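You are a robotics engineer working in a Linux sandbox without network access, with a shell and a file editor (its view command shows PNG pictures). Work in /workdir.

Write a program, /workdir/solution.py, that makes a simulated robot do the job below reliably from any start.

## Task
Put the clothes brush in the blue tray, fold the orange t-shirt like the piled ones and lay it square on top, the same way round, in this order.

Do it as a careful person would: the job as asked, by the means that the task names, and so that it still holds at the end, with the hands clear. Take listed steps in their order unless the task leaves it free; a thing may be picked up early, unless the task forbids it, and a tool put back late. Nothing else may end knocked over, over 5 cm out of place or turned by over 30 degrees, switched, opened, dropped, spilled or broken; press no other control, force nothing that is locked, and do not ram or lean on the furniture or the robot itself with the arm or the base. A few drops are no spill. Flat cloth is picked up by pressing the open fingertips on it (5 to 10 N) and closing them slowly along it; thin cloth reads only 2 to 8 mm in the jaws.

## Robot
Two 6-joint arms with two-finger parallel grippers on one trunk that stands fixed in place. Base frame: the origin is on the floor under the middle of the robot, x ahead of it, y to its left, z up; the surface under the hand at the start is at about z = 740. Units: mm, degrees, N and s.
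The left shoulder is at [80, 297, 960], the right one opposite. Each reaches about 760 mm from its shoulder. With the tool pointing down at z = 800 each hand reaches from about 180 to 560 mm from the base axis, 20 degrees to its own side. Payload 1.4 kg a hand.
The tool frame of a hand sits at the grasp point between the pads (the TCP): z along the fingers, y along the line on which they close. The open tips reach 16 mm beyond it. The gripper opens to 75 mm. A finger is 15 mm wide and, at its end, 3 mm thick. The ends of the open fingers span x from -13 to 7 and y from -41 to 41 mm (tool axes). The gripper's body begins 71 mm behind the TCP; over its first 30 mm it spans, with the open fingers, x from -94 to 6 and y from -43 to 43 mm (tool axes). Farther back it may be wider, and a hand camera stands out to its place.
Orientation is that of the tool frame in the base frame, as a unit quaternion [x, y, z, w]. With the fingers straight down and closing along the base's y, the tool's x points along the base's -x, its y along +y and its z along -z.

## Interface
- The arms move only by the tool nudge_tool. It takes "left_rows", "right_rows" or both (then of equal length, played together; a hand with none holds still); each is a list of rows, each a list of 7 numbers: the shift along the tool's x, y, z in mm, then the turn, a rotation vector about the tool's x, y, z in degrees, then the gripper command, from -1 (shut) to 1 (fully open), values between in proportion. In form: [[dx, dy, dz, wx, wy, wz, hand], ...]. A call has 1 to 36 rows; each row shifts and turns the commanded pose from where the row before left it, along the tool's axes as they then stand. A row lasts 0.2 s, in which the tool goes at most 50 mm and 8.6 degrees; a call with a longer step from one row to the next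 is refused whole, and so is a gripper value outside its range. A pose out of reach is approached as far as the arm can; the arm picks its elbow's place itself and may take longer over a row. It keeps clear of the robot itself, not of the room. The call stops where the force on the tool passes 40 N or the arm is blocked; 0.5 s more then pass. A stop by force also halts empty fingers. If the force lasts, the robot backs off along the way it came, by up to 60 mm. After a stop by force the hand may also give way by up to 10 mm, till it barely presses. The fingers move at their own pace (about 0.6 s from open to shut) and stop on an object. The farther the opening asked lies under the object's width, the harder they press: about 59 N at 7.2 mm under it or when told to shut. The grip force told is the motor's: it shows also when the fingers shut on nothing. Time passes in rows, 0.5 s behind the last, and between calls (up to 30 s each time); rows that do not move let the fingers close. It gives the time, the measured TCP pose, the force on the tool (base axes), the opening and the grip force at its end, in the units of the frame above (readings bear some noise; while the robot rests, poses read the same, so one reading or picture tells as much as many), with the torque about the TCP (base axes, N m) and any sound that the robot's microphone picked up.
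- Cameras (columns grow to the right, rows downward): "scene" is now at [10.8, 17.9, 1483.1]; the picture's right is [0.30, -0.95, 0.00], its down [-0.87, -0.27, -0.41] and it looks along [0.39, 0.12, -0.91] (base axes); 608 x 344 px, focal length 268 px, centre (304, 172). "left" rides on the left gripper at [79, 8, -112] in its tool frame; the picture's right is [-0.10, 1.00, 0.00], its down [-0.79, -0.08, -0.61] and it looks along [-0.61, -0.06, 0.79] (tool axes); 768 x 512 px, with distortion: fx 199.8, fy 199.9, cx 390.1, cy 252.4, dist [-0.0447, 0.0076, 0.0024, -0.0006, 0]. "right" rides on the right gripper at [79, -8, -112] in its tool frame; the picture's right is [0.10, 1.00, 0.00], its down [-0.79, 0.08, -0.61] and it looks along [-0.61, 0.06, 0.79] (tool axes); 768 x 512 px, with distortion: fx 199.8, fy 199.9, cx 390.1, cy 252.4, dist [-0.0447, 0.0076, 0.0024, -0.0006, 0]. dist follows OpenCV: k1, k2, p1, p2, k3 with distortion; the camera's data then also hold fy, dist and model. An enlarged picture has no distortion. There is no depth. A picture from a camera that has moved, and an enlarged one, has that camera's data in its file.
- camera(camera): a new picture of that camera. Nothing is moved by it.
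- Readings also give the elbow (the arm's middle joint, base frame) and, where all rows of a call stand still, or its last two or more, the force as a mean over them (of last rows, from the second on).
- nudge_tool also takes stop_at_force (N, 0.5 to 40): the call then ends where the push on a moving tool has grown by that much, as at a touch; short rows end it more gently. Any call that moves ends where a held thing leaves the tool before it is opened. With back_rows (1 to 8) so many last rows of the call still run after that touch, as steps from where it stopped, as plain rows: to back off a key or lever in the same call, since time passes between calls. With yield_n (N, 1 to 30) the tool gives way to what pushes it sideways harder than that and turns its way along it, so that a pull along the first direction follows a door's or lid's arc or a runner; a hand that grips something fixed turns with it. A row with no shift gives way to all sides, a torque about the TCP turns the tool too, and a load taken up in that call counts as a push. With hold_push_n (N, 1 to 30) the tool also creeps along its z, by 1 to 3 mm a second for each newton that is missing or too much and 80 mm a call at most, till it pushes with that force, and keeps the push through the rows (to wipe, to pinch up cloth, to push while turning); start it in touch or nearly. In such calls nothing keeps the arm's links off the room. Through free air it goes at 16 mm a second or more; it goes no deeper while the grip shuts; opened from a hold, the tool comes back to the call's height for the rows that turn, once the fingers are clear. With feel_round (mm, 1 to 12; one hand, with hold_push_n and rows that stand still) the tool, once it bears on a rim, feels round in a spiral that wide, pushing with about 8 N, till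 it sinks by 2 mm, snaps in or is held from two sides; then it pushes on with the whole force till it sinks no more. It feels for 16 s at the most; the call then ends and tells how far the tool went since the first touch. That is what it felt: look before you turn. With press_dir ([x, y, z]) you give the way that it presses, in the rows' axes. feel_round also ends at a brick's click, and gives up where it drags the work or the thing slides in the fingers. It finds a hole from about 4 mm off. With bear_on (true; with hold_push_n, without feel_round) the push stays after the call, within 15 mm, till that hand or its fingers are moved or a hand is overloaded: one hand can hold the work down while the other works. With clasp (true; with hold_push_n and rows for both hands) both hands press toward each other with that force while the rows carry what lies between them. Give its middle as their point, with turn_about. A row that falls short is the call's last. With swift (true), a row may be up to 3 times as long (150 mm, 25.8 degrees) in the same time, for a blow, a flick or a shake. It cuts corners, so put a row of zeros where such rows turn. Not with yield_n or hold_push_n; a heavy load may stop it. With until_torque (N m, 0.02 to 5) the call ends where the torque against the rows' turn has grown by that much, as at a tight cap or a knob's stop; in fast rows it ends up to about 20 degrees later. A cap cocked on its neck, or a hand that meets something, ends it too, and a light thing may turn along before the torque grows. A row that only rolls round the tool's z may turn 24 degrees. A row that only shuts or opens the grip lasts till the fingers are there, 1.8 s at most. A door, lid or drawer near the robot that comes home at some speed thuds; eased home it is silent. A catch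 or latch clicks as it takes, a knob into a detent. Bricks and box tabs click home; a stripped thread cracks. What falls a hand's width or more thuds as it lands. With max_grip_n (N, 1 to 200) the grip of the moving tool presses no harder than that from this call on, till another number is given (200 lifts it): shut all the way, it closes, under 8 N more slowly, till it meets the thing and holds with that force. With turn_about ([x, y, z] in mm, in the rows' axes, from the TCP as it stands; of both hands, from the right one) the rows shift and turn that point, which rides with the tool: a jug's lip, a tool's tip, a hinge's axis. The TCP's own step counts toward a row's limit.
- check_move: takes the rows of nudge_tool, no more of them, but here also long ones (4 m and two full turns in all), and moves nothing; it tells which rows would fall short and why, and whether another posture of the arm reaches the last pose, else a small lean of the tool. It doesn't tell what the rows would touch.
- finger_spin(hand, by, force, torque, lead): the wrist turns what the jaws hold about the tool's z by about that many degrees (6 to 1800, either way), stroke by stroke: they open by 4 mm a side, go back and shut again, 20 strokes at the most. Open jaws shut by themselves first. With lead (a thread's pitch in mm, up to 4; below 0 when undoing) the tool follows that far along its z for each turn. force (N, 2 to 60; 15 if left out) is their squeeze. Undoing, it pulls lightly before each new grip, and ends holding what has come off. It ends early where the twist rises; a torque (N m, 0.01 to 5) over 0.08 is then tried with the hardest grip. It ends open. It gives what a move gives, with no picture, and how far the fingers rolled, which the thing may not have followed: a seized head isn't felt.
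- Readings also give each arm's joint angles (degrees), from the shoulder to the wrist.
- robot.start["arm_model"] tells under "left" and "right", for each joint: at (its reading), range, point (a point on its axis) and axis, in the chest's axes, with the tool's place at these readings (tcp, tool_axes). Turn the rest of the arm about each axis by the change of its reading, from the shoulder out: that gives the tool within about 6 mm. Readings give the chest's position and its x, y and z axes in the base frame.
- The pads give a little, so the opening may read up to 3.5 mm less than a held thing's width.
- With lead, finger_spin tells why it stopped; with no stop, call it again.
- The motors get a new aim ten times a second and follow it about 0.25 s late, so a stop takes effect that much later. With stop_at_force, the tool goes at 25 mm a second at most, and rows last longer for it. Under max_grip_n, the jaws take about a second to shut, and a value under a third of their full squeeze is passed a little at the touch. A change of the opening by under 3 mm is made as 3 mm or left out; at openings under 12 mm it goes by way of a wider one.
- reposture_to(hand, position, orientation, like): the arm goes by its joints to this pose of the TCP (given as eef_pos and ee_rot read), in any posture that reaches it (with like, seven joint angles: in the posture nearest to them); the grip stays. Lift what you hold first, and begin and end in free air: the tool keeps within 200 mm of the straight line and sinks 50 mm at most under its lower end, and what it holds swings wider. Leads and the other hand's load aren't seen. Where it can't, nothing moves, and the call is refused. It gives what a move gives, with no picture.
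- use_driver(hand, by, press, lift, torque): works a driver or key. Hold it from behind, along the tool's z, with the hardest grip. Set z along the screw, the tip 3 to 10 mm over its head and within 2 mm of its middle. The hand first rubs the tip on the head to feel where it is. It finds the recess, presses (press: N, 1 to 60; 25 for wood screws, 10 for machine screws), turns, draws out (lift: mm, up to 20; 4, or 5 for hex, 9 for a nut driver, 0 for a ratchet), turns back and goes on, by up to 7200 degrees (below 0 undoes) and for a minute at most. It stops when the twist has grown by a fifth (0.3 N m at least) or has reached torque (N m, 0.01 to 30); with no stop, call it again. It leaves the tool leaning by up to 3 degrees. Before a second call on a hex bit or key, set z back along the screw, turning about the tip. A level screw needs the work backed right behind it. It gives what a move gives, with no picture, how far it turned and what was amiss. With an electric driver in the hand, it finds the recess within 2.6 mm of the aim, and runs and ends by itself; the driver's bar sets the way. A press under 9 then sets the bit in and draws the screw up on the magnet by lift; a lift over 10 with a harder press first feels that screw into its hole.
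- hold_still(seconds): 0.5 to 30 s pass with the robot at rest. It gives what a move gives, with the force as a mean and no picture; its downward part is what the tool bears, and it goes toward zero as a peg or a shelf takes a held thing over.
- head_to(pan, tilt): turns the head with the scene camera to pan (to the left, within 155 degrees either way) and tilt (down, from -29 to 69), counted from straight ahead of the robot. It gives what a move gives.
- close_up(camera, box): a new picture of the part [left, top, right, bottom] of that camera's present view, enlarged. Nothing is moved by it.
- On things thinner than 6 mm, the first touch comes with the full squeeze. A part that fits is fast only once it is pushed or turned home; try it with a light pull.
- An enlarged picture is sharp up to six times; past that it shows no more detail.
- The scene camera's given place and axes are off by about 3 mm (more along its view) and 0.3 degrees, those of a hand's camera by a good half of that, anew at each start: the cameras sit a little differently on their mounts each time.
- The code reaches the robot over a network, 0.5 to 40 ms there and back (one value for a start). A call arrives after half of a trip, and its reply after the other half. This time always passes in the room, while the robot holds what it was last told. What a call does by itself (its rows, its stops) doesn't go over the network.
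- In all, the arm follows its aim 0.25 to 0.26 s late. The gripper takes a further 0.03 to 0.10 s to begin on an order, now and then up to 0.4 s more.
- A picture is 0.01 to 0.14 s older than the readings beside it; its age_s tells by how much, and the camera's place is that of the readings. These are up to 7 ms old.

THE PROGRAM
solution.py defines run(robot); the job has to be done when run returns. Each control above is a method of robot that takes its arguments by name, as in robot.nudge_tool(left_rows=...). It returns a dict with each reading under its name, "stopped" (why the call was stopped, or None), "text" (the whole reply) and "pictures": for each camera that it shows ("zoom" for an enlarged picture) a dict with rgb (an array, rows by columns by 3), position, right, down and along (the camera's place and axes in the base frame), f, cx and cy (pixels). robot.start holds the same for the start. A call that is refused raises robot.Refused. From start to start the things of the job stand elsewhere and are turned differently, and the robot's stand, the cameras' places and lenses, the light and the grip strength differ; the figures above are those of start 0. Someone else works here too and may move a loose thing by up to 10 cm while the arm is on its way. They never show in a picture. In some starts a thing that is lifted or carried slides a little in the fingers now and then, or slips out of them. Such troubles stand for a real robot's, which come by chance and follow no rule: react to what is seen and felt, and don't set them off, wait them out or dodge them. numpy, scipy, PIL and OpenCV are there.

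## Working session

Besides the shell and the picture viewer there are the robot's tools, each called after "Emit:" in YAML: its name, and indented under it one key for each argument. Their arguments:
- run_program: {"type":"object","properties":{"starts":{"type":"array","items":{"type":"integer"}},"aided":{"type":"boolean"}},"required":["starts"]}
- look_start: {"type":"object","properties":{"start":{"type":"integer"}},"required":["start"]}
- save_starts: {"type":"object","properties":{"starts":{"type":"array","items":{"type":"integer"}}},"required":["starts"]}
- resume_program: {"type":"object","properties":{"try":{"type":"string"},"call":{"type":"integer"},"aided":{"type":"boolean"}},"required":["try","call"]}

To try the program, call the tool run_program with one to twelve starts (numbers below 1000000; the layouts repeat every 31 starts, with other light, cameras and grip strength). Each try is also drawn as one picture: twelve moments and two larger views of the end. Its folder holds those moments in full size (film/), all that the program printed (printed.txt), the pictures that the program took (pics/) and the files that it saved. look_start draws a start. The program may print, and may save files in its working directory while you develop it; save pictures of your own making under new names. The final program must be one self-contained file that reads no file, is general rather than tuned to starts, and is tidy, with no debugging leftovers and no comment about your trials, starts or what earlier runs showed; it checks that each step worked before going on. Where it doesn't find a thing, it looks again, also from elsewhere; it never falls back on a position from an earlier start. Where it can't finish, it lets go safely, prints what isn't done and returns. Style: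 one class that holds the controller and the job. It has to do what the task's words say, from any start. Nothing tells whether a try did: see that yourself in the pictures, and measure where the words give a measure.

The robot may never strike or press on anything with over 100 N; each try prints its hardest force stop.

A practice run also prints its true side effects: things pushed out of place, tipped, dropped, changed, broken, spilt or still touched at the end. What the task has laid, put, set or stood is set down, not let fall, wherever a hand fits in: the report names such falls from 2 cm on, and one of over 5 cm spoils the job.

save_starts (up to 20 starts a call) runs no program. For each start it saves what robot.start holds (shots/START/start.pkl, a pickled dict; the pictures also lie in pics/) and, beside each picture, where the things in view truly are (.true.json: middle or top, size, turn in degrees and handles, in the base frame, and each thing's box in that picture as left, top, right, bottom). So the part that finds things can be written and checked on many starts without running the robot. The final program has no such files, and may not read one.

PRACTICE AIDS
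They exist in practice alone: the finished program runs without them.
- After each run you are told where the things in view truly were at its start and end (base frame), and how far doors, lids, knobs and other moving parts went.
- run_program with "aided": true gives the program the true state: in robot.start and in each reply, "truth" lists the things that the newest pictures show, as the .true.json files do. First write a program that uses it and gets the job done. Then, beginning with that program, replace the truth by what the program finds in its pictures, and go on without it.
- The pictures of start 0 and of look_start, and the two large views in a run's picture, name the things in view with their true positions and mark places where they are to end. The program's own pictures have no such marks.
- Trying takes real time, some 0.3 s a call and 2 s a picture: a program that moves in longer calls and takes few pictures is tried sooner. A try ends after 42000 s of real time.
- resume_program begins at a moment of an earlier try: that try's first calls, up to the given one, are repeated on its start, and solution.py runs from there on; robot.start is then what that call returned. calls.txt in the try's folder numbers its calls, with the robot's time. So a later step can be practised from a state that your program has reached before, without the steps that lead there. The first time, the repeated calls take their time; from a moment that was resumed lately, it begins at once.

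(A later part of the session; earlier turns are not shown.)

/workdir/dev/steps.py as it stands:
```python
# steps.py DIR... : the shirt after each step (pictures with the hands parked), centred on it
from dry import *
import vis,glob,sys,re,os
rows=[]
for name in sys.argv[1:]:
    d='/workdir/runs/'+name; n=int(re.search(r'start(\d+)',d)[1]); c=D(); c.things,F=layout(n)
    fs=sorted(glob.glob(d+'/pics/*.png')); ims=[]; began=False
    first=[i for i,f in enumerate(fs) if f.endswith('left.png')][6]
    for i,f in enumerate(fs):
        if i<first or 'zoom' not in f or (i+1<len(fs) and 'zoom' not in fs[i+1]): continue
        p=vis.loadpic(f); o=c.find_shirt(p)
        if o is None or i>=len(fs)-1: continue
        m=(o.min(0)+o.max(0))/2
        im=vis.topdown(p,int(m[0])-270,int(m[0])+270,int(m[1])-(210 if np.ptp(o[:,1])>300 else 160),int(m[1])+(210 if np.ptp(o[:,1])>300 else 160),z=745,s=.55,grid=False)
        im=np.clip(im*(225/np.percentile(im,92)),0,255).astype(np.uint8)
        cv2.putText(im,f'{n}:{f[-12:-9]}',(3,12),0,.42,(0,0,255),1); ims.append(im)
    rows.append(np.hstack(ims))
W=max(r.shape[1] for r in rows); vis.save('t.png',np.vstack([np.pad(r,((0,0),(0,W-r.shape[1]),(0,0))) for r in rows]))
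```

Emit:
run_program:
  starts: [874,875,876,877,878,879,880,881,882,883]

```text
start 874: the program ran to its end; ended at 263 s after 112 calls; force stops 0; side effects: none; picture: runs/086_start874/film.png
truly, at the start (base frame, mm): clothes brush middle [371.0, -78.0, 757.0], turned -11.0 degrees; tee tray top [705.0, -185.0, 744.0], turned -68.0 degrees; orange t-shirt middle [504.0, 240.0, 742.0], its own corners (two of the hem, then the upper outer ends) [[254.0, 45.0, 742.0], [235.0, 409.0, 743.0], [617.0, 521.0, 743.0], [645.0, -27.0, 743.0]], the middle of its top edge [728.0, 252.0, 742.0], 100% lying open; folded club shirt middle [364.0, -304.0, 771.0], turned -89.0 degrees; folded club shirt middle [361.0, -312.0, 750.0], turned -91.0 degrees
truly, at the end (base frame, mm): clothes brush middle [709.0, -181.0, 761.0], turned 118.0 degrees; tee tray top [698.0, -187.0, 744.0], turned -68.0 degrees; orange t-shirt middle [357.0, -303.0, 794.0], its own corners (two of the hem, then the upper outer ends) [[473.0, -297.0, 789.0], [482.0, -345.0, 786.0], [400.0, -244.0, 801.0], [402.0, -355.0, 798.0]], the middle of its top edge [476.0, -297.0, 793.0], 26% lying open; paper tape roll middle [274.0, 560.0, 752.0], turned -90.0 degrees; remote middle [299.0, -620.0, 749.0], turned -10.0 degrees; preamp middle [439.0, -630.0, 751.0], turned -98.0 degrees; mailer left inner wall middle [356.0, -741.0, 741.0], turned to 0.0 degrees (shut 90.0, open 0.0); mailer left wall top middle [356.0, -775.0, 741.0], turned to 0.0 degrees (shut 90.0, open 0.0); folded club shirt middle [364.0, -304.0, 771.0], turned -89.0 degrees; folded club shirt middle [361.0, -312.0, 750.0], turned -91.0 degrees; mailer left outer wall middle [356.0, -810.0,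 741.0], turned to -0.0 degrees (shut 90.0, open 0.0); mailer left front ear middle [267.0, -819.0, 741.0], turned to -0.0 degrees (shut 90.0, open 0.0); mailer left back ear middle [445.0, -819.0, 741.0], turned to 0.0 degrees (shut 90.0, open 0.0); mailer left lid wing middle [536.0, -830.0, 741.0], turned to 0.0 degrees (shut 90.0, open 0.0); badge carton middle [664.0, -420.0, 770.0], turned -90.0 degrees; mailer front wall middle [266.0, -940.0, 741.0], turned to 0.0 degrees (shut 90.0, open 0.0)
truly, parts that move: mailer left inner wall turns from 90 (shut) to 0 (open) degrees: 0 at the start, 0 to 0 on the way, 0 at the end; mailer left wall top turns from 90 (shut) to 0 (open) degrees: 0 at the start, 0 to 0 on the way, 0 at the end; mailer left outer wall turns from 90 (shut) to 0 (open) degrees: -0 at the start, -0 to -0 on the way, -0 at the end; mailer left front ear turns from 90 (shut) to 0 (open) degrees: -0 at the start, -0 to -0 on the way, -0 at the end; mailer left back ear turns from 90 (shut) to 0 (open) degrees: 0 at the start, 0 to 0 on the way, 0 at the end; mailer left lid wing turns from 90 (shut) to 0 (open) degrees: 0 at the start, 0 to 0 on the way, 0 at the end; mailer front wall turns from 90 (shut) to 0 (open) degrees: 0 at the start, 0 to 0 on the way, 0 at the end

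start 875: the program ran to its end; ended at 268 s after 112 calls; force stops 0; side effects: none; picture: runs/086_start875/film.png
truly, at the start (base frame, mm): clothes brush middle [299.0, -67.0, 757.0], turned -25.0 degrees; tee tray top [603.0, -201.0, 744.0], turned -108.0 degrees; orange t-shirt middle [504.0, 240.0, 742.0], its own corners (two of the hem, then the upper outer ends) [[254.0, 45.0, 742.0], [235.0, 409.0, 743.0], [617.0, 521.0, 743.0], [645.0, -27.0, 743.0]], the middle of its top edge [728.0, 252.0, 742.0], 100% lying open; folded club shirt middle [365.0, -274.0, 771.0], turned -87.0 degrees; folded club shirt middle [365.0, -280.0, 750.0], turned -90.0 degrees; paper tape roll middle [274.0, 560.0, 752.0], turned -90.0 degrees; blue tray middle [603.0, -201.0, 751.0], turned -108.0 degrees
truly, at the end (base frame, mm): clothes brush middle [617.0, -186.0, 761.0], turned -109.0 degrees; tee tray top [603.0, -201.0, 744.0], turned -108.0 degrees; orange t-shirt middle [352.0, -275.0, 793.0], its own corners (two of the hem, then the upper outer ends) [[467.0, -241.0, 788.0], [470.0, -320.0, 788.0], [397.0, -234.0, 798.0], [401.0, -318.0, 791.0]], the middle of its top edge [472.0, -264.0, 787.0], 27% lying open; paper tape roll middle [274.0, 560.0, 752.0], turned -90.0 degrees; remote middle [299.0, -620.0, 749.0], turned -10.0 degrees; preamp middle [439.0, -630.0, 751.0], turned -98.0 degrees; mailer left inner wall middle [356.0, -741.0, 741.0], turned to 0.0 degrees (shut 90.0, open 0.0); mailer left wall top middle [356.0, -775.0, 741.0], turned to 0.0 degrees (shut 90.0, open 0.0); folded club shirt middle [365.0, -274.0, 771.0], turned -87.0 degrees; mailer left outer wall middle [356.0, -810.0, 741.0], turned to -0.0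 degrees (shut 90.0, open 0.0); folded club shirt middle [365.0, -280.0, 750.0], turned -90.0 degrees; mailer left front ear middle [267.0, -819.0, 741.0], turned to -0.0 degrees (shut 90.0, open 0.0); mailer left back ear middle [445.0, -819.0, 741.0], turned to 0.0 degrees (shut 90.0, open 0.0); mailer left lid wing middle [536.0, -830.0, 741.0], turned to 0.0 degrees (shut 90.0, open 0.0); badge carton middle [664.0, -420.0, 770.0], turned -90.0 degrees; mailer front wall middle [266.0, -940.0, 741.0], turned to 0.0 degrees (shut 90.0, open 0.0)
truly, parts that move: mailer left inner wall turns from 90 (shut) to 0 (open) degrees: 0 at the start, 0 to 0 on the way, 0 at the end; mailer left wall top turns from 90 (shut) to 0 (open) degrees: 0 at the start, 0 to 0 on the way, 0 at the end; mailer left outer wall turns from 90 (shut) to 0 (open) degrees: -0 at the start, -0 to -0 on the way, -0 at the end; mailer left front ear turns from 90 (shut) to 0 (open) degrees: -0 at the start, -0 to -0 on the way, -0 at the end; mailer left back ear turns from 90 (shut) to 0 (open) degrees: 0 at the start, 0 to 0 on the way, 0 at the end; mailer left lid wing turns from 90 (shut) to 0 (open) degrees: 0 at the start, 0 to 0 on the way, 0 at the end; mailer front wall turns from 90 (shut) to 0 (open) degrees: 0 at the start, 0 to 0 on the way, 0 at the end

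start 876: the program ran to its end; ended at 280 s after 112 calls; force stops 0; side effects: none; picture: runs/086_start876/film.png
truly, at the start (base frame, mm): clothes brush middle [395.0, -131.0, 757.0], turned -5.0 degrees; tee tray top [581.0, -311.0, 744.0], turned -95.0 degrees; orange t-shirt middle [467.0, 119.0, 742.0], its own corners (two of the hem, then the upper outer ends) [[215.0, -74.0, 742.0], [200.0, 291.0, 743.0], [582.0, 399.0, 743.0], [605.0, -150.0, 743.0]], the middle of its top edge [691.0, 129.0, 742.0], 100% lying open; folded club shirt middle [318.0, -365.0, 771.0], turned -89.0 degrees; folded club shirt middle [315.0, -373.0, 750.0], turned -91.0 degrees; paper tape roll middle [224.0, 460.0, 752.0], turned -90.0 degrees; blue tray middle [581.0, -311.0, 751.0], turned -95.0 degrees
truly, at the end (base frame, mm): clothes brush middle [587.0, -317.0, 761.0], turned 85.0 degrees; tee tray top [581.0, -311.0, 744.0], turned -95.0 degrees; orange t-shirt middle [304.0, -370.0, 794.0], its own corners (two of the hem, then the upper outer ends) [[431.0, -349.0, 787.0], [432.0, -439.0, 784.0], [351.0, -324.0, 799.0], [347.0, -418.0, 795.0]], the middle of its top edge [419.0, -369.0, 791.0], 27% lying open; paper tape roll middle [224.0, 460.0, 752.0], turned -90.0 degrees; folded club shirt middle [317.0, -365.0, 771.0], turned -89.0 degrees; remote middle [249.0, -720.0, 749.0], turned -10.0 degrees; folded club shirt middle [315.0, -373.0, 750.0], turned -91.0 degrees; preamp middle [389.0, -730.0, 751.0], turned -98.0 degrees; mailer left inner wall middle [306.0, -841.0, 741.0], turned to 0.0 degrees (shut 90.0, open 0.0); badge carton middle [614.0, -520.0, 770.0], turned -90.0 degrees; mailer left wall top middle [306.0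, -875.0, 741.0], turned to 0.0 degrees (shut 90.0, open 0.0); mailer left outer wall middle [306.0, -910.0, 741.0], turned to -0.0 degrees (shut 90.0, open 0.0); blue tray middle [581.0, -311.0, 751.0], turned -95.0 degrees; mailer left front ear middle [217.0, -919.0, 741.0], turned to -0.0 degrees (shut 90.0, open 0.0); mailer left back ear middle [395.0, -919.0, 741.0], turned to 0.0 degrees (shut 90.0, open 0.0)
truly, parts that move: mailer left inner wall turns from 90 (shut) to 0 (open) degrees: 0 at the start, 0 to 0 on the way, 0 at the end; mailer left back ear turns from 90 (shut) to 0 (open) degrees: 0 at the start, 0 to 0 on the way, 0 at the end; mailer left outer wall turns from 90 (shut) to 0 (open) degrees: -0 at the start, -0 to -0 on the way, -0 at the end; mailer left front ear turns from 90 (shut) to 0 (open) degrees: -0 at the start, -0 to -0 on the way, -0 at the end; room door lever turns from 0 (shut) to 40 (open) degrees: -0 at the start, -0 to -0 on the way, -0 at the end; mailer left wall top turns from 90 (shut) to 0 (open) degrees: 0 at the start, 0 to 0 on the way, 0 at the end

start 877: the program ran to its end; ended at 257 s after 112 calls; force stops 0; side effects: none; picture: runs/086_start877/film.png
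truly, at the start (base frame, mm): clothes brush middle [415.0, -200.0, 757.0], turned -17.0 degrees; tee tray top [617.0, -274.0, 744.0], turned -105.0 degrees; orange t-shirt middle [454.0, 140.0, 742.0], its own corners (two of the hem, then the upper outer ends) [[204.0, -55.0, 742.0], [185.0, 309.0, 743.0], [567.0, 421.0, 743.0], [595.0, -127.0, 743.0]], the middle of its top edge [678.0, 152.0, 742.0], 100% lying open; folded club shirt middle [307.0, -395.0, 771.0], turned -88.0 degrees; folded club shirt middle [306.0, -402.0, 750.0], turned -90.0 degrees; blue tray middle [617.0, -274.0, 751.0], turned -105.0 degrees; paper tape roll middle [224.0, 460.0, 752.0], turned -90.0 degrees
truly, at the end (base frame, mm): clothes brush middle [625.0, -265.0, 761.0], turned -106.0 degrees; tee tray top [617.0, -274.0, 744.0], turned -105.0 degrees; orange t-shirt middle [297.0, -394.0, 796.0], its own corners (two of the hem, then the upper outer ends) [[405.0, -379.0, 786.0], [406.0, -439.0, 789.0], [356.0, -345.0, 798.0], [354.0, -453.0, 802.0]], the middle of its top edge [416.0, -379.0, 783.0], 25% lying open; folded club shirt middle [307.0, -395.0, 771.0], turned -88.0 degrees; paper tape roll middle [224.0, 460.0, 752.0], turned -90.0 degrees; folded club shirt middle [306.0, -402.0, 750.0], turned -90.0 degrees; remote middle [249.0, -720.0, 749.0], turned -10.0 degrees; preamp middle [389.0, -730.0, 751.0], turned -98.0 degrees; mailer left inner wall middle [306.0, -841.0, 741.0], turned to 0.0 degrees (shut 90.0, open 0.0); badge carton middle [614.0, -520.0, 770.0], turned -90.0 degrees; mailer left wall top middle [306.0, -875.0, 741.0], turned to 0.0 degrees (shut 90.0, open 0.0); mailer left outer wall middle [306.0, -910.0, 741.0], turned to -0.0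 degrees (shut 90.0, open 0.0); mailer left front ear middle [217.0, -919.0, 741.0], turned to -0.0 degrees (shut 90.0, open 0.0); mailer left back ear middle [395.0, -919.0, 741.0], turned to 0.0 degrees (shut 90.0, open 0.0)
truly, parts that move: mailer left inner wall turns from 90 (shut) to 0 (open) degrees: 0 at the start, 0 to 0 on the way, 0 at the end; mailer left outer wall turns from 90 (shut) to 0 (open) degrees: -0 at the start, -0 to -0 on the way, -0 at the end; mailer left front ear turns from 90 (shut) to 0 (open) degrees: -0 at the start, -0 to -0 on the way, -0 at the end; mailer left back ear turns from 90 (shut) to 0 (open) degrees: 0 at the start, 0 to 0 on the way, 0 at the end; room door lever turns from 0 (shut) to 40 (open) degrees: -0 at the start, -0 to -0 on the way, -0 at the end; mailer left wall top turns from 90 (shut) to 0 (open) degrees: 0 at the start, 0 to 0 on the way, 0 at the end

start 878: the program ran to its end; ended at 267 s after 112 calls; force stops 0; side effects: none; picture: runs/086_start878/film.png
truly, at the start (base frame, mm): clothes brush middle [348.0, -11.0, 757.0], turned 12.0 degrees; tee tray top [599.0, -212.0, 744.0], turned -114.0 degrees; orange t-shirt middle [504.0, 240.0, 742.0], its own corners (two of the hem, then the upper outer ends) [[254.0, 45.0, 742.0], [235.0, 409.0, 743.0], [617.0, 521.0, 743.0], [645.0, -27.0, 743.0]], the middle of its top edge [728.0, 252.0, 742.0], 100% lying open; folded club shirt middle [363.0, -289.0, 771.0], turned -89.0 degrees; folded club shirt middle [360.0, -297.0, 750.0], turned -92.0 degrees; blue tray middle [599.0, -212.0, 751.0], turned -114.0 degrees; paper tape roll middle [274.0, 560.0, 752.0], turned -90.0 degrees
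truly, at the end (base frame, mm): clothes brush middle [593.0, -220.0, 761.0], turned 65.0 degrees; tee tray top [599.0, -212.0, 744.0], turned -114.0 degrees; orange t-shirt middle [364.0, -282.0, 796.0], its own corners (two of the hem, then the upper outer ends) [[480.0, -254.0, 794.0], [485.0, -328.0, 787.0], [407.0, -228.0, 800.0], [407.0, -327.0, 808.0]], the middle of its top edge [480.0, -277.0, 796.0], 26% lying open; paper tape roll middle [274.0, 560.0, 752.0], turned -90.0 degrees; remote middle [299.0, -620.0, 749.0], turned -10.0 degrees; preamp middle [439.0, -630.0, 751.0], turned -98.0 degrees; mailer left inner wall middle [356.0, -741.0, 741.0], turned to 0.0 degrees (shut 90.0, open 0.0); folded club shirt middle [362.0, -289.0, 771.0], turned -89.0 degrees; folded club shirt middle [360.0, -297.0, 750.0], turned -92.0 degrees; mailer left wall top middle [356.0, -775.0, 741.0], turned to 0.0 degrees (shut 90.0, open 0.0); mailer left outer wall middle [356.0, -810.0, 741.0], turned to -0.0 degrees (shut 90.0, open 0.0); mailer left front ear middle [267.0, -819.0, 741.0], turned to -0.0 degrees (shut 90.0, open 0.0); mailer left back ear middle [445.0, -819.0, 741.0], turned to 0.0 degrees (shut 90.0, open 0.0); badge carton middle [664.0, -420.0, 770.0], turned -90.0 degrees; mailer left lid wing middle [536.0, -830.0, 741.0], turned to 0.0 degrees (shut 90.0, open 0.0)
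truly, parts that move: mailer left inner wall turns from 90 (shut) to 0 (open) degrees: 0 at the start, 0 to 0 on the way, 0 at the end; mailer left wall top turns from 90 (shut) to 0 (open) degrees: 0 at the start, 0 to 0 on the way, 0 at the end; mailer left outer wall turns from 90 (shut) to 0 (open) degrees: -0 at the start, -0 to -0 on the way, -0 at the end; mailer left back ear turns from 90 (shut) to 0 (open) degrees: 0 at the start, 0 to 0 on the way, 0 at the end; mailer left lid wing turns from 90 (shut) to 0 (open) degrees: 0 at the start, 0 to 0 on the way, 0 at the end; mailer left front ear turns from 90 (shut) to 0 (open) degrees: -0 at the start, -0 to -0 on the way, -0 at the end

start 879: the program ran to its end; ended at 262 s after 112 calls; force stops 0; side effects: none; picture: runs/086_start879/film.png
truly, at the start (base frame, mm): clothes brush middle [251.0, -50.0, 757.0], turned -2.0 degrees; tee tray top [611.0, -224.0, 744.0], turned -123.0 degrees; orange t-shirt middle [454.0, 240.0, 742.0], its own corners (two of the hem, then the upper outer ends) [[204.0, 45.0, 742.0], [185.0, 409.0, 743.0], [567.0, 521.0, 743.0], [595.0, -27.0, 743.0]], the middle of its top edge [678.0, 252.0, 742.0], 100% lying open; folded club shirt middle [325.0, -258.0, 771.0], turned -89.0 degrees; folded club shirt middle [323.0, -266.0, 750.0], turned -91.0 degrees; blue tray middle [611.0, -224.0, 751.0], turned -123.0 degrees
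truly, at the end (base frame, mm): clothes brush middle [609.0, -219.0, 761.0], turned 63.0 degrees; tee tray top [611.0, -224.0, 744.0], turned -123.0 degrees; orange t-shirt middle [304.0, -254.0, 794.0], its own corners (two of the hem, then the upper outer ends) [[437.0, -191.0, 786.0], [432.0, -310.0, 789.0], [321.0, -204.0, 797.0], [346.0, -291.0, 804.0]], the middle of its top edge [419.0, -262.0, 794.0], 27% lying open; paper tape roll middle [224.0, 560.0, 752.0], turned -90.0 degrees; remote middle [249.0, -620.0, 749.0], turned -10.0 degrees; preamp middle [389.0, -630.0, 751.0], turned -98.0 degrees; mailer left inner wall middle [306.0, -741.0, 741.0], turned to 0.0 degrees (shut 90.0, open 0.0); mailer left wall top middle [306.0, -775.0, 741.0], turned to 0.0 degrees (shut 90.0, open 0.0); mailer left outer wall middle [306.0, -810.0, 741.0], turned to -0.0 degrees (shut 90.0, open 0.0); folded club shirt middle [325.0, -258.0, 771.0], turned -89.0 degrees; folded club shirt middle [323.0, -266.0, 750.0], turned -91.0 degrees; mailer left back ear middle [395.0, -819.0, 741.0], turned to 0.0 degrees (shut 90.0, open 0.0); mailer left front ear middle [217.0, -819.0, 741.0], turned to -0.0 degrees (shut 90.0, open 0.0); badge carton middle [614.0, -420.0, 770.0], turned -90.0 degrees; mailer left lid wing middle [486.0, -830.0, 741.0], turned to 0.0 degrees (shut 90.0, open 0.0); mailer middle [306.0, -940.0, 741.0], turned -90.0 degrees
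truly, parts that move: mailer left inner wall turns from 90 (shut) to 0 (open) degrees: 0 at the start, 0 to 0 on the way, 0 at the end; mailer left wall top turns from 90 (shut) to 0 (open) degrees: 0 at the start, 0 to 0 on the way, 0 at the end; mailer left outer wall turns from 90 (shut) to 0 (open) degrees: -0 at the start, -0 to -0 on the way, -0 at the end; mailer left front ear turns from 90 (shut) to 0 (open) degrees: -0 at the start, -0 to -0 on the way, -0 at the end; mailer left back ear turns from 90 (shut) to 0 (open) degrees: 0 at the start, 0 to 0 on the way, 0 at the end; mailer left lid wing turns from 90 (shut) to 0 (open) degrees: 0 at the start, 0 to 0 on the way, 0 at the end; mailer back wall turns from 90 (shut) to 0 (open) degrees: -0 at the start, -0 to -0 on the way, -0 at the end

start 880: the program ran to its end; ended at 273 s after 116 calls; force stops 0; side effects: none; picture: runs/086_start880/film.png
truly, at the start (base frame, mm): clothes brush middle [362.0, -49.0, 757.0], turned 12.0 degrees; tee tray top [700.0, -182.0, 744.0], turned -103.0 degrees; orange t-shirt middle [554.0, 290.0, 742.0], its own corners (two of the hem, then the upper outer ends) [[304.0, 95.0, 742.0], [285.0, 459.0, 743.0], [667.0, 571.0, 743.0], [695.0, 23.0, 743.0]], the middle of its top edge [778.0, 302.0, 742.0], 100% lying open; folded club shirt middle [419.0, -221.0, 771.0], turned -87.0 degrees; folded club shirt middle [419.0, -227.0, 750.0], turned -89.0 degrees; paper tape roll middle [324.0, 610.0, 752.0], turned -90.0 degrees
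truly, at the end (base frame, mm): clothes brush middle [705.0, -174.0, 761.0], turned -104.0 degrees; tee tray top [699.0, -182.0, 744.0], turned -103.0 degrees; orange t-shirt middle [410.0, -207.0, 797.0], its own corners (two of the hem, then the upper outer ends) [[520.0, -186.0, 785.0], [534.0, -234.0, 787.0], [441.0, -143.0, 798.0], [468.0, -238.0, 811.0]], the middle of its top edge [527.0, -194.0, 783.0], 25% lying open; paper tape roll middle [324.0, 610.0, 752.0], turned -90.0 degrees; remote middle [349.0, -570.0, 749.0], turned -10.0 degrees; preamp middle [489.0, -580.0, 751.0], turned -98.0 degrees; mailer left inner wall middle [406.0, -691.0, 741.0], turned to 0.0 degrees (shut 90.0, open 0.0); mailer left wall top middle [406.0, -725.0, 741.0], turned to 0.0 degrees (shut 90.0, open 0.0); mailer left front ear middle [317.0, -769.0, 741.0], turned to -0.0 degrees (shut 90.0, open 0.0); mailer left outer wall middle [406.0, -760.0, 741.0], turned to -0.0 degrees (shut 90.0, open 0.0); mailer left back ear middle [495.0, -769.0, 741.0], turned to 0.0 degrees (shut 90.0, open 0.0); folded club shirt middle [419.0, -221.0, 771.0], turned -87.0 degrees; folded club shirt middle [419.0, -227.0, 750.0], turned -89.0 degrees; mailer front wall middle [316.0, -890.0, 741.0], turned to 0.0 degrees (shut 90.0, open 0.0); mailer middle [406.0, -890.0, 741.0], turned -90.0 degrees; mailer left lid wing middle [586.0, -780.0, 741.0], turned to 0.0 degrees (shut 90.0, open 0.0)
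truly, parts that move: mailer left inner wall turns from 90 (shut) to 0 (open) degrees: 0 at the start, 0 to 0 on the way, 0 at the end; mailer left wall top turns from 90 (shut) to 0 (open) degrees: 0 at the start, 0 to 0 on the way, 0 at the end; mailer left front ear turns from 90 (shut) to 0 (open) degrees: -0 at the start, -0 to -0 on the way, -0 at the end; mailer left outer wall turns from 90 (shut) to 0 (open) degrees: -0 at the start, -0 to -0 on the way, -0 at the end; mailer left back ear turns from 90 (shut) to 0 (open) degrees: 0 at the start, 0 to 0 on the way, 0 at the end; mailer front wall turns from 90 (shut) to 0 (open) degrees: 0 at the start, 0 to 0 on the way, 0 at the end; mailer left lid wing turns from 90 (shut) to 0 (open) degrees: 0 at the start, 0 to 0 on the way, 0 at the end; mailer back wall turns from 90 (shut) to 0 (open) degrees: -0 at the start, -0 to -0 on the way, -0 at the end

start 881: the program ran to its end; ended at 260 s after 112 calls; force stops 0; side effects: none; picture: runs/086_start881/film.png
truly, at the start (base frame, mm): clothes brush middle [342.0, -4.0, 757.0], turned -3.0 degrees; tee tray top [624.0, -212.0, 744.0], turned -85.0 degrees; orange t-shirt middle [504.0, 240.0, 742.0], its own corners (two of the hem, then the upper outer ends) [[254.0, 45.0, 742.0], [235.0, 409.0, 743.0], [617.0, 521.0, 743.0], [645.0, -27.0, 743.0]], the middle of its top edge [728.0, 252.0, 742.0], 100% lying open; remote middle [299.0, -620.0, 749.0], turned -10.0 degrees; preamp middle [439.0, -630.0, 751.0], turned -98.0 degrees; folded club shirt middle [373.0, -271.0, 771.0], turned -86.0 degrees; folded club shirt middle [374.0, -277.0, 750.0], turned -89.0 degrees; mailer left inner wall middle [356.0, -741.0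, 741.0], turned to 0.0 degrees (shut 90.0, open 0.0); mailer left wall top middle [356.0, -775.0, 741.0], turned to 0.0 degrees (shut 90.0, open 0.0); badge carton middle [664.0, -420.0, 770.0], turned -90.0 degrees; mailer left outer wall middle [356.0, -810.0, 741.0], turned to -0.0 degrees (shut 90.0, open 0.0); mailer left front ear middle [267.0, -819.0, 741.0], turned to -0.0 degrees (shut 90.0, open 0.0); mailer left back ear middle [445.0, -819.0, 741.0], turned to 0.0 degrees (shut 90.0, open 0.0); blue tray middle [624.0, -212.0, 751.0], turned -85.0 degrees; paper tape roll middle [274.0, 560.0, 752.0], turned -90.0 degrees; mailer left lid wing middle [536.0, -830.0, 741.0], turned to 0.0 degrees (shut 90.0, open 0.0)
truly, at the end (base frame, mm): clothes brush middle [624.0, -211.0, 761.0], turned -86.0 degrees; tee tray top [624.0, -212.0, 744.0], turned -85.0 degrees; orange t-shirt middle [354.0, -269.0, 793.0], its own corners (two of the hem, then the upper outer ends) [[470.0, -233.0, 794.0], [490.0, -318.0, 789.0], [399.0, -211.0, 798.0], [401.0, -312.0, 791.0]], the middle of its top edge [472.0, -254.0, 794.0], 26% lying open; paper tape roll middle [274.0, 560.0, 752.0], turned -90.0 degrees; remote middle [299.0, -620.0, 749.0], turned -10.0 degrees; preamp middle [439.0, -630.0, 751.0], turned -98.0 degrees; mailer left inner wall middle [356.0, -741.0, 741.0], turned to 0.0 degrees (shut 90.0, open 0.0); mailer left wall top middle [356.0, -775.0, 741.0], turned to 0.0 degrees (shut 90.0, open 0.0); mailer left outer wall middle [356.0, -810.0, 741.0], turned to -0.0 degrees (shut 90.0, open 0.0); folded club shirt middle [373.0, -271.0, 771.0], turned -86.0 degrees; mailer left front ear middle [267.0, -819.0, 741.0], turned to -0.0 degrees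 (shut 90.0, open 0.0); folded club shirt middle [374.0, -277.0, 750.0], turned -89.0 degrees; mailer left back ear middle [445.0, -819.0, 741.0], turned to 0.0 degrees (shut 90.0, open 0.0); mailer left lid wing middle [536.0, -830.0, 741.0], turned to 0.0 degrees (shut 90.0, open 0.0); badge carton middle [664.0, -420.0, 770.0], turned -90.0 degrees; mailer front wall middle [266.0, -940.0, 741.0], turned to 0.0 degrees (shut 90.0, open 0.0)
truly, parts that move: mailer left inner wall turns from 90 (shut) to 0 (open) degrees: 0 at the start, 0 to 0 on the way, 0 at the end; mailer left wall top turns from 90 (shut) to 0 (open) degrees: 0 at the start, 0 to 0 on the way, 0 at the end; mailer left outer wall turns from 90 (shut) to 0 (open) degrees: -0 at the start, -0 to -0 on the way, -0 at the end; mailer left front ear turns from 90 (shut) to 0 (open) degrees: -0 at the start, -0 to -0 on the way, -0 at the end; mailer left back ear turns from 90 (shut) to 0 (open) degrees: 0 at the start, 0 to 0 on the way, 0 at the end; mailer left lid wing turns from 90 (shut) to 0 (open) degrees: 0 at the start, 0 to 0 on the way, 0 at the end; mailer front wall turns from 90 (shut) to 0 (open) degrees: 0 at the start, 0 to 0 on the way, 0 at the end

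start 882: the program ran to its end; ended at 280 s after 116 calls; force stops 0; side effects: none; picture: runs/086_start882/film.png
truly, at the start (base frame, mm): clothes brush middle [355.0, 24.0, 757.0], turned 30.0 degrees; tee tray top [627.0, -171.0, 744.0], turned -95.0 degrees; orange t-shirt middle [539.0, 275.0, 742.0], its own corners (two of the hem, then the upper outer ends) [[290.0, 78.0, 742.0], [269.0, 443.0, 743.0], [650.0, 557.0, 743.0], [681.0, 9.0, 743.0]], the middle of its top edge [763.0, 288.0, 742.0], 100% lying open; folded club shirt middle [415.0, -218.0, 771.0], turned -90.0 degrees; folded club shirt middle [413.0, -227.0, 750.0], turned -92.0 degrees; blue tray middle [627.0, -171.0, 751.0], turned -95.0 degrees; paper tape roll middle [324.0, 610.0, 752.0], turned -90.0 degrees
truly, at the end (base frame, mm): clothes brush middle [633.0, -161.0, 761.0], turned -99.0 degrees; tee tray top [627.0, -171.0, 744.0], turned -95.0 degrees; orange t-shirt middle [395.0, -221.0, 794.0], its own corners (two of the hem, then the upper outer ends) [[523.0, -216.0, 786.0], [512.0, -255.0, 790.0], [422.0, -183.0, 796.0], [427.0, -271.0, 801.0]], the middle of its top edge [516.0, -226.0, 796.0], 26% lying open; paper tape roll middle [324.0, 610.0, 752.0], turned -90.0 degrees; remote middle [349.0, -570.0, 749.0], turned -10.0 degrees; preamp middle [489.0, -580.0, 751.0], turned -98.0 degrees; mailer left inner wall middle [406.0, -691.0, 741.0], turned to 0.0 degrees (shut 90.0, open 0.0); mailer left wall top middle [406.0, -725.0, 741.0], turned to 0.0 degrees (shut 90.0, open 0.0); mailer left front ear middle [317.0, -769.0, 741.0], turned to -0.0 degrees (shut 90.0, open 0.0); mailer left outer wall middle [406.0, -760.0, 741.0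], turned to -0.0 degrees (shut 90.0, open 0.0); mailer left back ear middle [495.0, -769.0, 741.0], turned to 0.0 degrees (shut 90.0, open 0.0); folded club shirt middle [415.0, -218.0, 771.0], turned -90.0 degrees; folded club shirt middle [413.0, -227.0, 750.0], turned -92.0 degrees; mailer front wall middle [316.0, -890.0, 741.0], turned to 0.0 degrees (shut 90.0, open 0.0); mailer middle [406.0, -890.0, 741.0], turned -90.0 degrees; mailer left lid wing middle [586.0, -780.0, 741.0], turned to 0.0 degrees (shut 90.0, open 0.0)
truly, parts that move: mailer left inner wall turns from 90 (shut) to 0 (open) degrees: 0 at the start, 0 to 0 on the way, 0 at the end; mailer left wall top turns from 90 (shut) to 0 (open) degrees: 0 at the start, 0 to 0 on the way, 0 at the end; mailer left front ear turns from 90 (shut) to 0 (open) degrees: -0 at the start, -0 to -0 on the way, -0 at the end; mailer left outer wall turns from 90 (shut) to 0 (open) degrees: -0 at the start, -0 to -0 on the way, -0 at the end; mailer left back ear turns from 90 (shut) to 0 (open) degrees: 0 at the start, 0 to 0 on the way, 0 at the end; mailer front wall turns from 90 (shut) to 0 (open) degrees: 0 at the start, 0 to 0 on the way, 0 at the end; mailer left lid wing turns from 90 (shut) to 0 (open) degrees: 0 at the start, 0 to 0 on the way, 0 at the end; mailer back wall turns from 90 (shut) to 0 (open) degrees: -0 at the start, -0 to -0 on the way, -0 at the end

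start 883: the program ran to its end; ended at 260 s after 112 calls; force stops 0; side effects: none; picture: runs/086_start883/film.png
truly, at the start (base frame, mm): clothes brush middle [300.0, -64.0, 757.0], turned -31.0 degrees; tee tray top [612.0, -261.0, 744.0], turned -103.0 degrees; orange t-shirt middle [504.0, 190.0, 742.0], its own corners (two of the hem, then the upper outer ends) [[254.0, -5.0, 742.0], [235.0, 359.0, 743.0], [617.0, 471.0, 743.0], [645.0, -77.0, 743.0]], the middle of its top edge [728.0, 202.0, 742.0], 100% lying open; folded club shirt middle [374.0, -306.0, 771.0], turned -91.0 degrees; folded club shirt middle [371.0, -316.0, 750.0], turned -94.0 degrees; paper tape roll middle [274.0, 510.0, 752.0], turned -90.0 degrees; blue tray middle [612.0, -261.0, 751.0], turned -103.0 degrees
truly, at the end (base frame, mm): clothes brush middle [619.0, -268.0, 761.0], turned -105.0 degrees; tee tray top [612.0, -261.0, 744.0], turned -103.0 degrees; orange t-shirt middle [371.0, -303.0, 796.0], its own corners (two of the hem, then the upper outer ends) [[480.0, -287.0, 786.0], [453.0, -347.0, 808.0], [426.0, -272.0, 804.0], [434.0, -348.0, 803.0]], the middle of its top edge [492.0, -313.0, 781.0], 26% lying open; paper tape roll middle [274.0, 510.0, 752.0], turned -90.0 degrees; remote middle [299.0, -670.0, 749.0], turned -10.0 degrees; preamp middle [439.0, -680.0, 751.0], turned -98.0 degrees; folded club shirt middle [374.0, -306.0, 771.0], turned -91.0 degrees; folded club shirt middle [371.0, -316.0, 750.0], turned -94.0 degrees; mailer left inner wall middle [356.0, -791.0, 741.0], turned to 0.0 degrees (shut 90.0, open 0.0); mailer left wall top middle [356.0, -825.0, 741.0], turned to 0.0 degrees (shut 90.0, open 0.0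); mailer left outer wall middle [356.0, -860.0, 741.0], turned to -0.0 degrees (shut 90.0, open 0.0); mailer left front ear middle [267.0, -869.0, 741.0], turned to -0.0 degrees (shut 90.0, open 0.0); badge carton middle [664.0, -470.0, 770.0], turned -90.0 degrees; mailer left back ear middle [445.0, -869.0, 741.0], turned to 0.0 degrees (shut 90.0, open 0.0)
truly, parts that move: mailer left inner wall turns from 90 (shut) to 0 (open) degrees: 0 at the start, 0 to 0 on the way, 0 at the end; mailer left wall top turns from 90 (shut) to 0 (open) degrees: 0 at the start, 0 to 0 on the way, 0 at the end; mailer left outer wall turns from 90 (shut) to 0 (open) degrees: -0 at the start, -0 to -0 on the way, -0 at the end; mailer left front ear turns from 90 (shut) to 0 (open) degrees: -0 at the start, -0 to -0 on the way, -0 at the end; mailer left back ear turns from 90 (shut) to 0 (open) degrees: 0 at the start, 0 to 0 on the way, 0 at the end
```

```bash
cd /workdir/dev; python meas.py 086; grep -H . ../runs/086*/printed.txt; python fin.py 086
```

```text
086_start874 L 6 right   -8 left(shoulder)    4 width  211 far    2 print [-23.  13.] turn  0.7
086_start875 L 7 right    2 left(shoulder)   -2 width  214 far  -10 print [-35.   2.] turn  2.6
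086_start876 L 8 right   12 left(shoulder)    4 width  231 far   -5 print [-33.  -3.] turn  0.5
086_start877 L 9 right  -18 left(shoulder)    4 width  202 far  -11 print [-24.   6.] turn  7.8
086_start878 L10 right  -12 left(shoulder)   -2 width  202 far    4 print [-17.   4.] turn  6.2
086_start879 L11 right   -2 left(shoulder)    4 width  217 far  -12 print [-48.  -9.] turn  1.9
086_start880 L12 right  -12 left(shoulder)   12 width  215 far   -1 print [-20.   8.] turn 13.0
086_start881 L13 right   -0 left(shoulder)    4 width  218 far  -15 print [-46.   5.] turn  2.8
086_start882 L14 right   -2 left(shoulder)   -2 width  211 far   -6 print [-39.   0.] turn -0.0
086_start883 L15 right    2 left(shoulder)   -6 width  210 far  -14 print [-14.  -6.] turn  1.7
```

View /workdir/dev/t.png

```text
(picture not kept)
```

```bash
cd /workdir; cmp solution.py dev/job_v17.py && cmp solution.py runs/086_start880/solution.py && echo "solution = tested v17"; grep -n "open(\|pickle\|truth\|/workdir\|import " solution.py; for d in runs/086*; do echo -n "$(basename $d) left pics $(ls $d/pics/*_left.png | wc -l) right pics $(ls $d/pics/*_right.png | wc -l) nudges $(grep -c nudge $d/calls.txt) repost $(grep -c reposture $d/calls.txt) printed $(wc -c < $d/printed.txt); "; echo; done; for n in 880 882 883; do awk '{printf "%s", substr($4,1,2)" "}' runs/086_start$n/calls.txt | sed 's/nu /N/g; s/cl /z/g; s/ca /c/g; s/he /h/g; s/re /R/g'; echo; done; cd dev; python steps.py 086_start880 086_start882
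```

```text
solution = tested v17
9:import re
10:from itertools import takewhile
12:import cv2
13:import numpy as np
14:from scipy.spatial import cKDTree
15:from scipy.spatial.transform import Rotation
086_start874 left pics 12 right pics 8 nudges 68 repost 0 printed 0; 
086_start875 left pics 12 right pics 8 nudges 68 repost 0 printed 0; 
086_start876 left pics 12 right pics 8 nudges 68 repost 0 printed 0; 
086_start877 left pics 12 right pics 8 nudges 68 repost 0 printed 0; 
086_start878 left pics 12 right pics 8 nudges 68 repost 0 printed 0; 
086_start879 left pics 12 right pics 8 nudges 68 repost 0 printed 0; 
086_start880 left pics 12 right pics 8 nudges 71 repost 0 printed 0; 
086_start881 left pics 12 right pics 8 nudges 68 repost 0 printed 0; 
086_start882 left pics 12 right pics 8 nudges 71 repost 0 printed 0; 
086_start883 left pics 12 right pics 8 nudges 68 repost 0 printed 0; 
NhczzNcNcNcNcNcNzNcNcNcNcNcNzNzNNNNzNNNzzNzcNNNNNzNzcNNNNNzNzcNNNNNzNzcNNNNNzNNNzNzccNNNNNNNzNNNNzNNNzzNzccNNNNNNNzz
NhczzNcNcNcNcNcNzNcNcNcNcNcNzNzNNNNzNNNzzNzcNNNNNzNzcNNNNNzNzcNNNNNzNzcNNNNNzNNNzNzccNNNNNNNzNNNNzNNNzzNzccNNNNNNNzz
NhczzNcNcNcNcNcNzNcNcNcNcNcNzNzNNNNzNNNzzNzcNNNNNzNzcNNNNNzNzcNNNNNzNzcNNNNNzNNNzNzccNNNNNNNzNNNNzzNzccNNNNNNNzz
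```

View /workdir/dev/t.png

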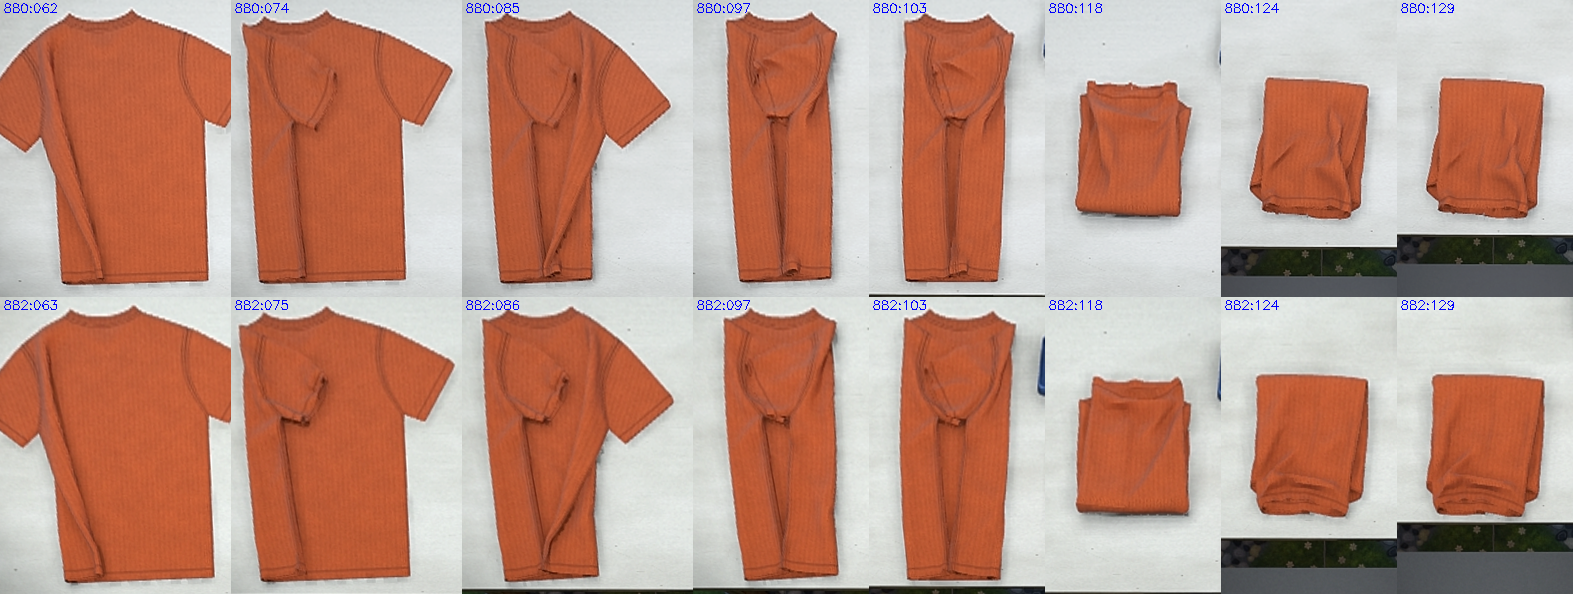

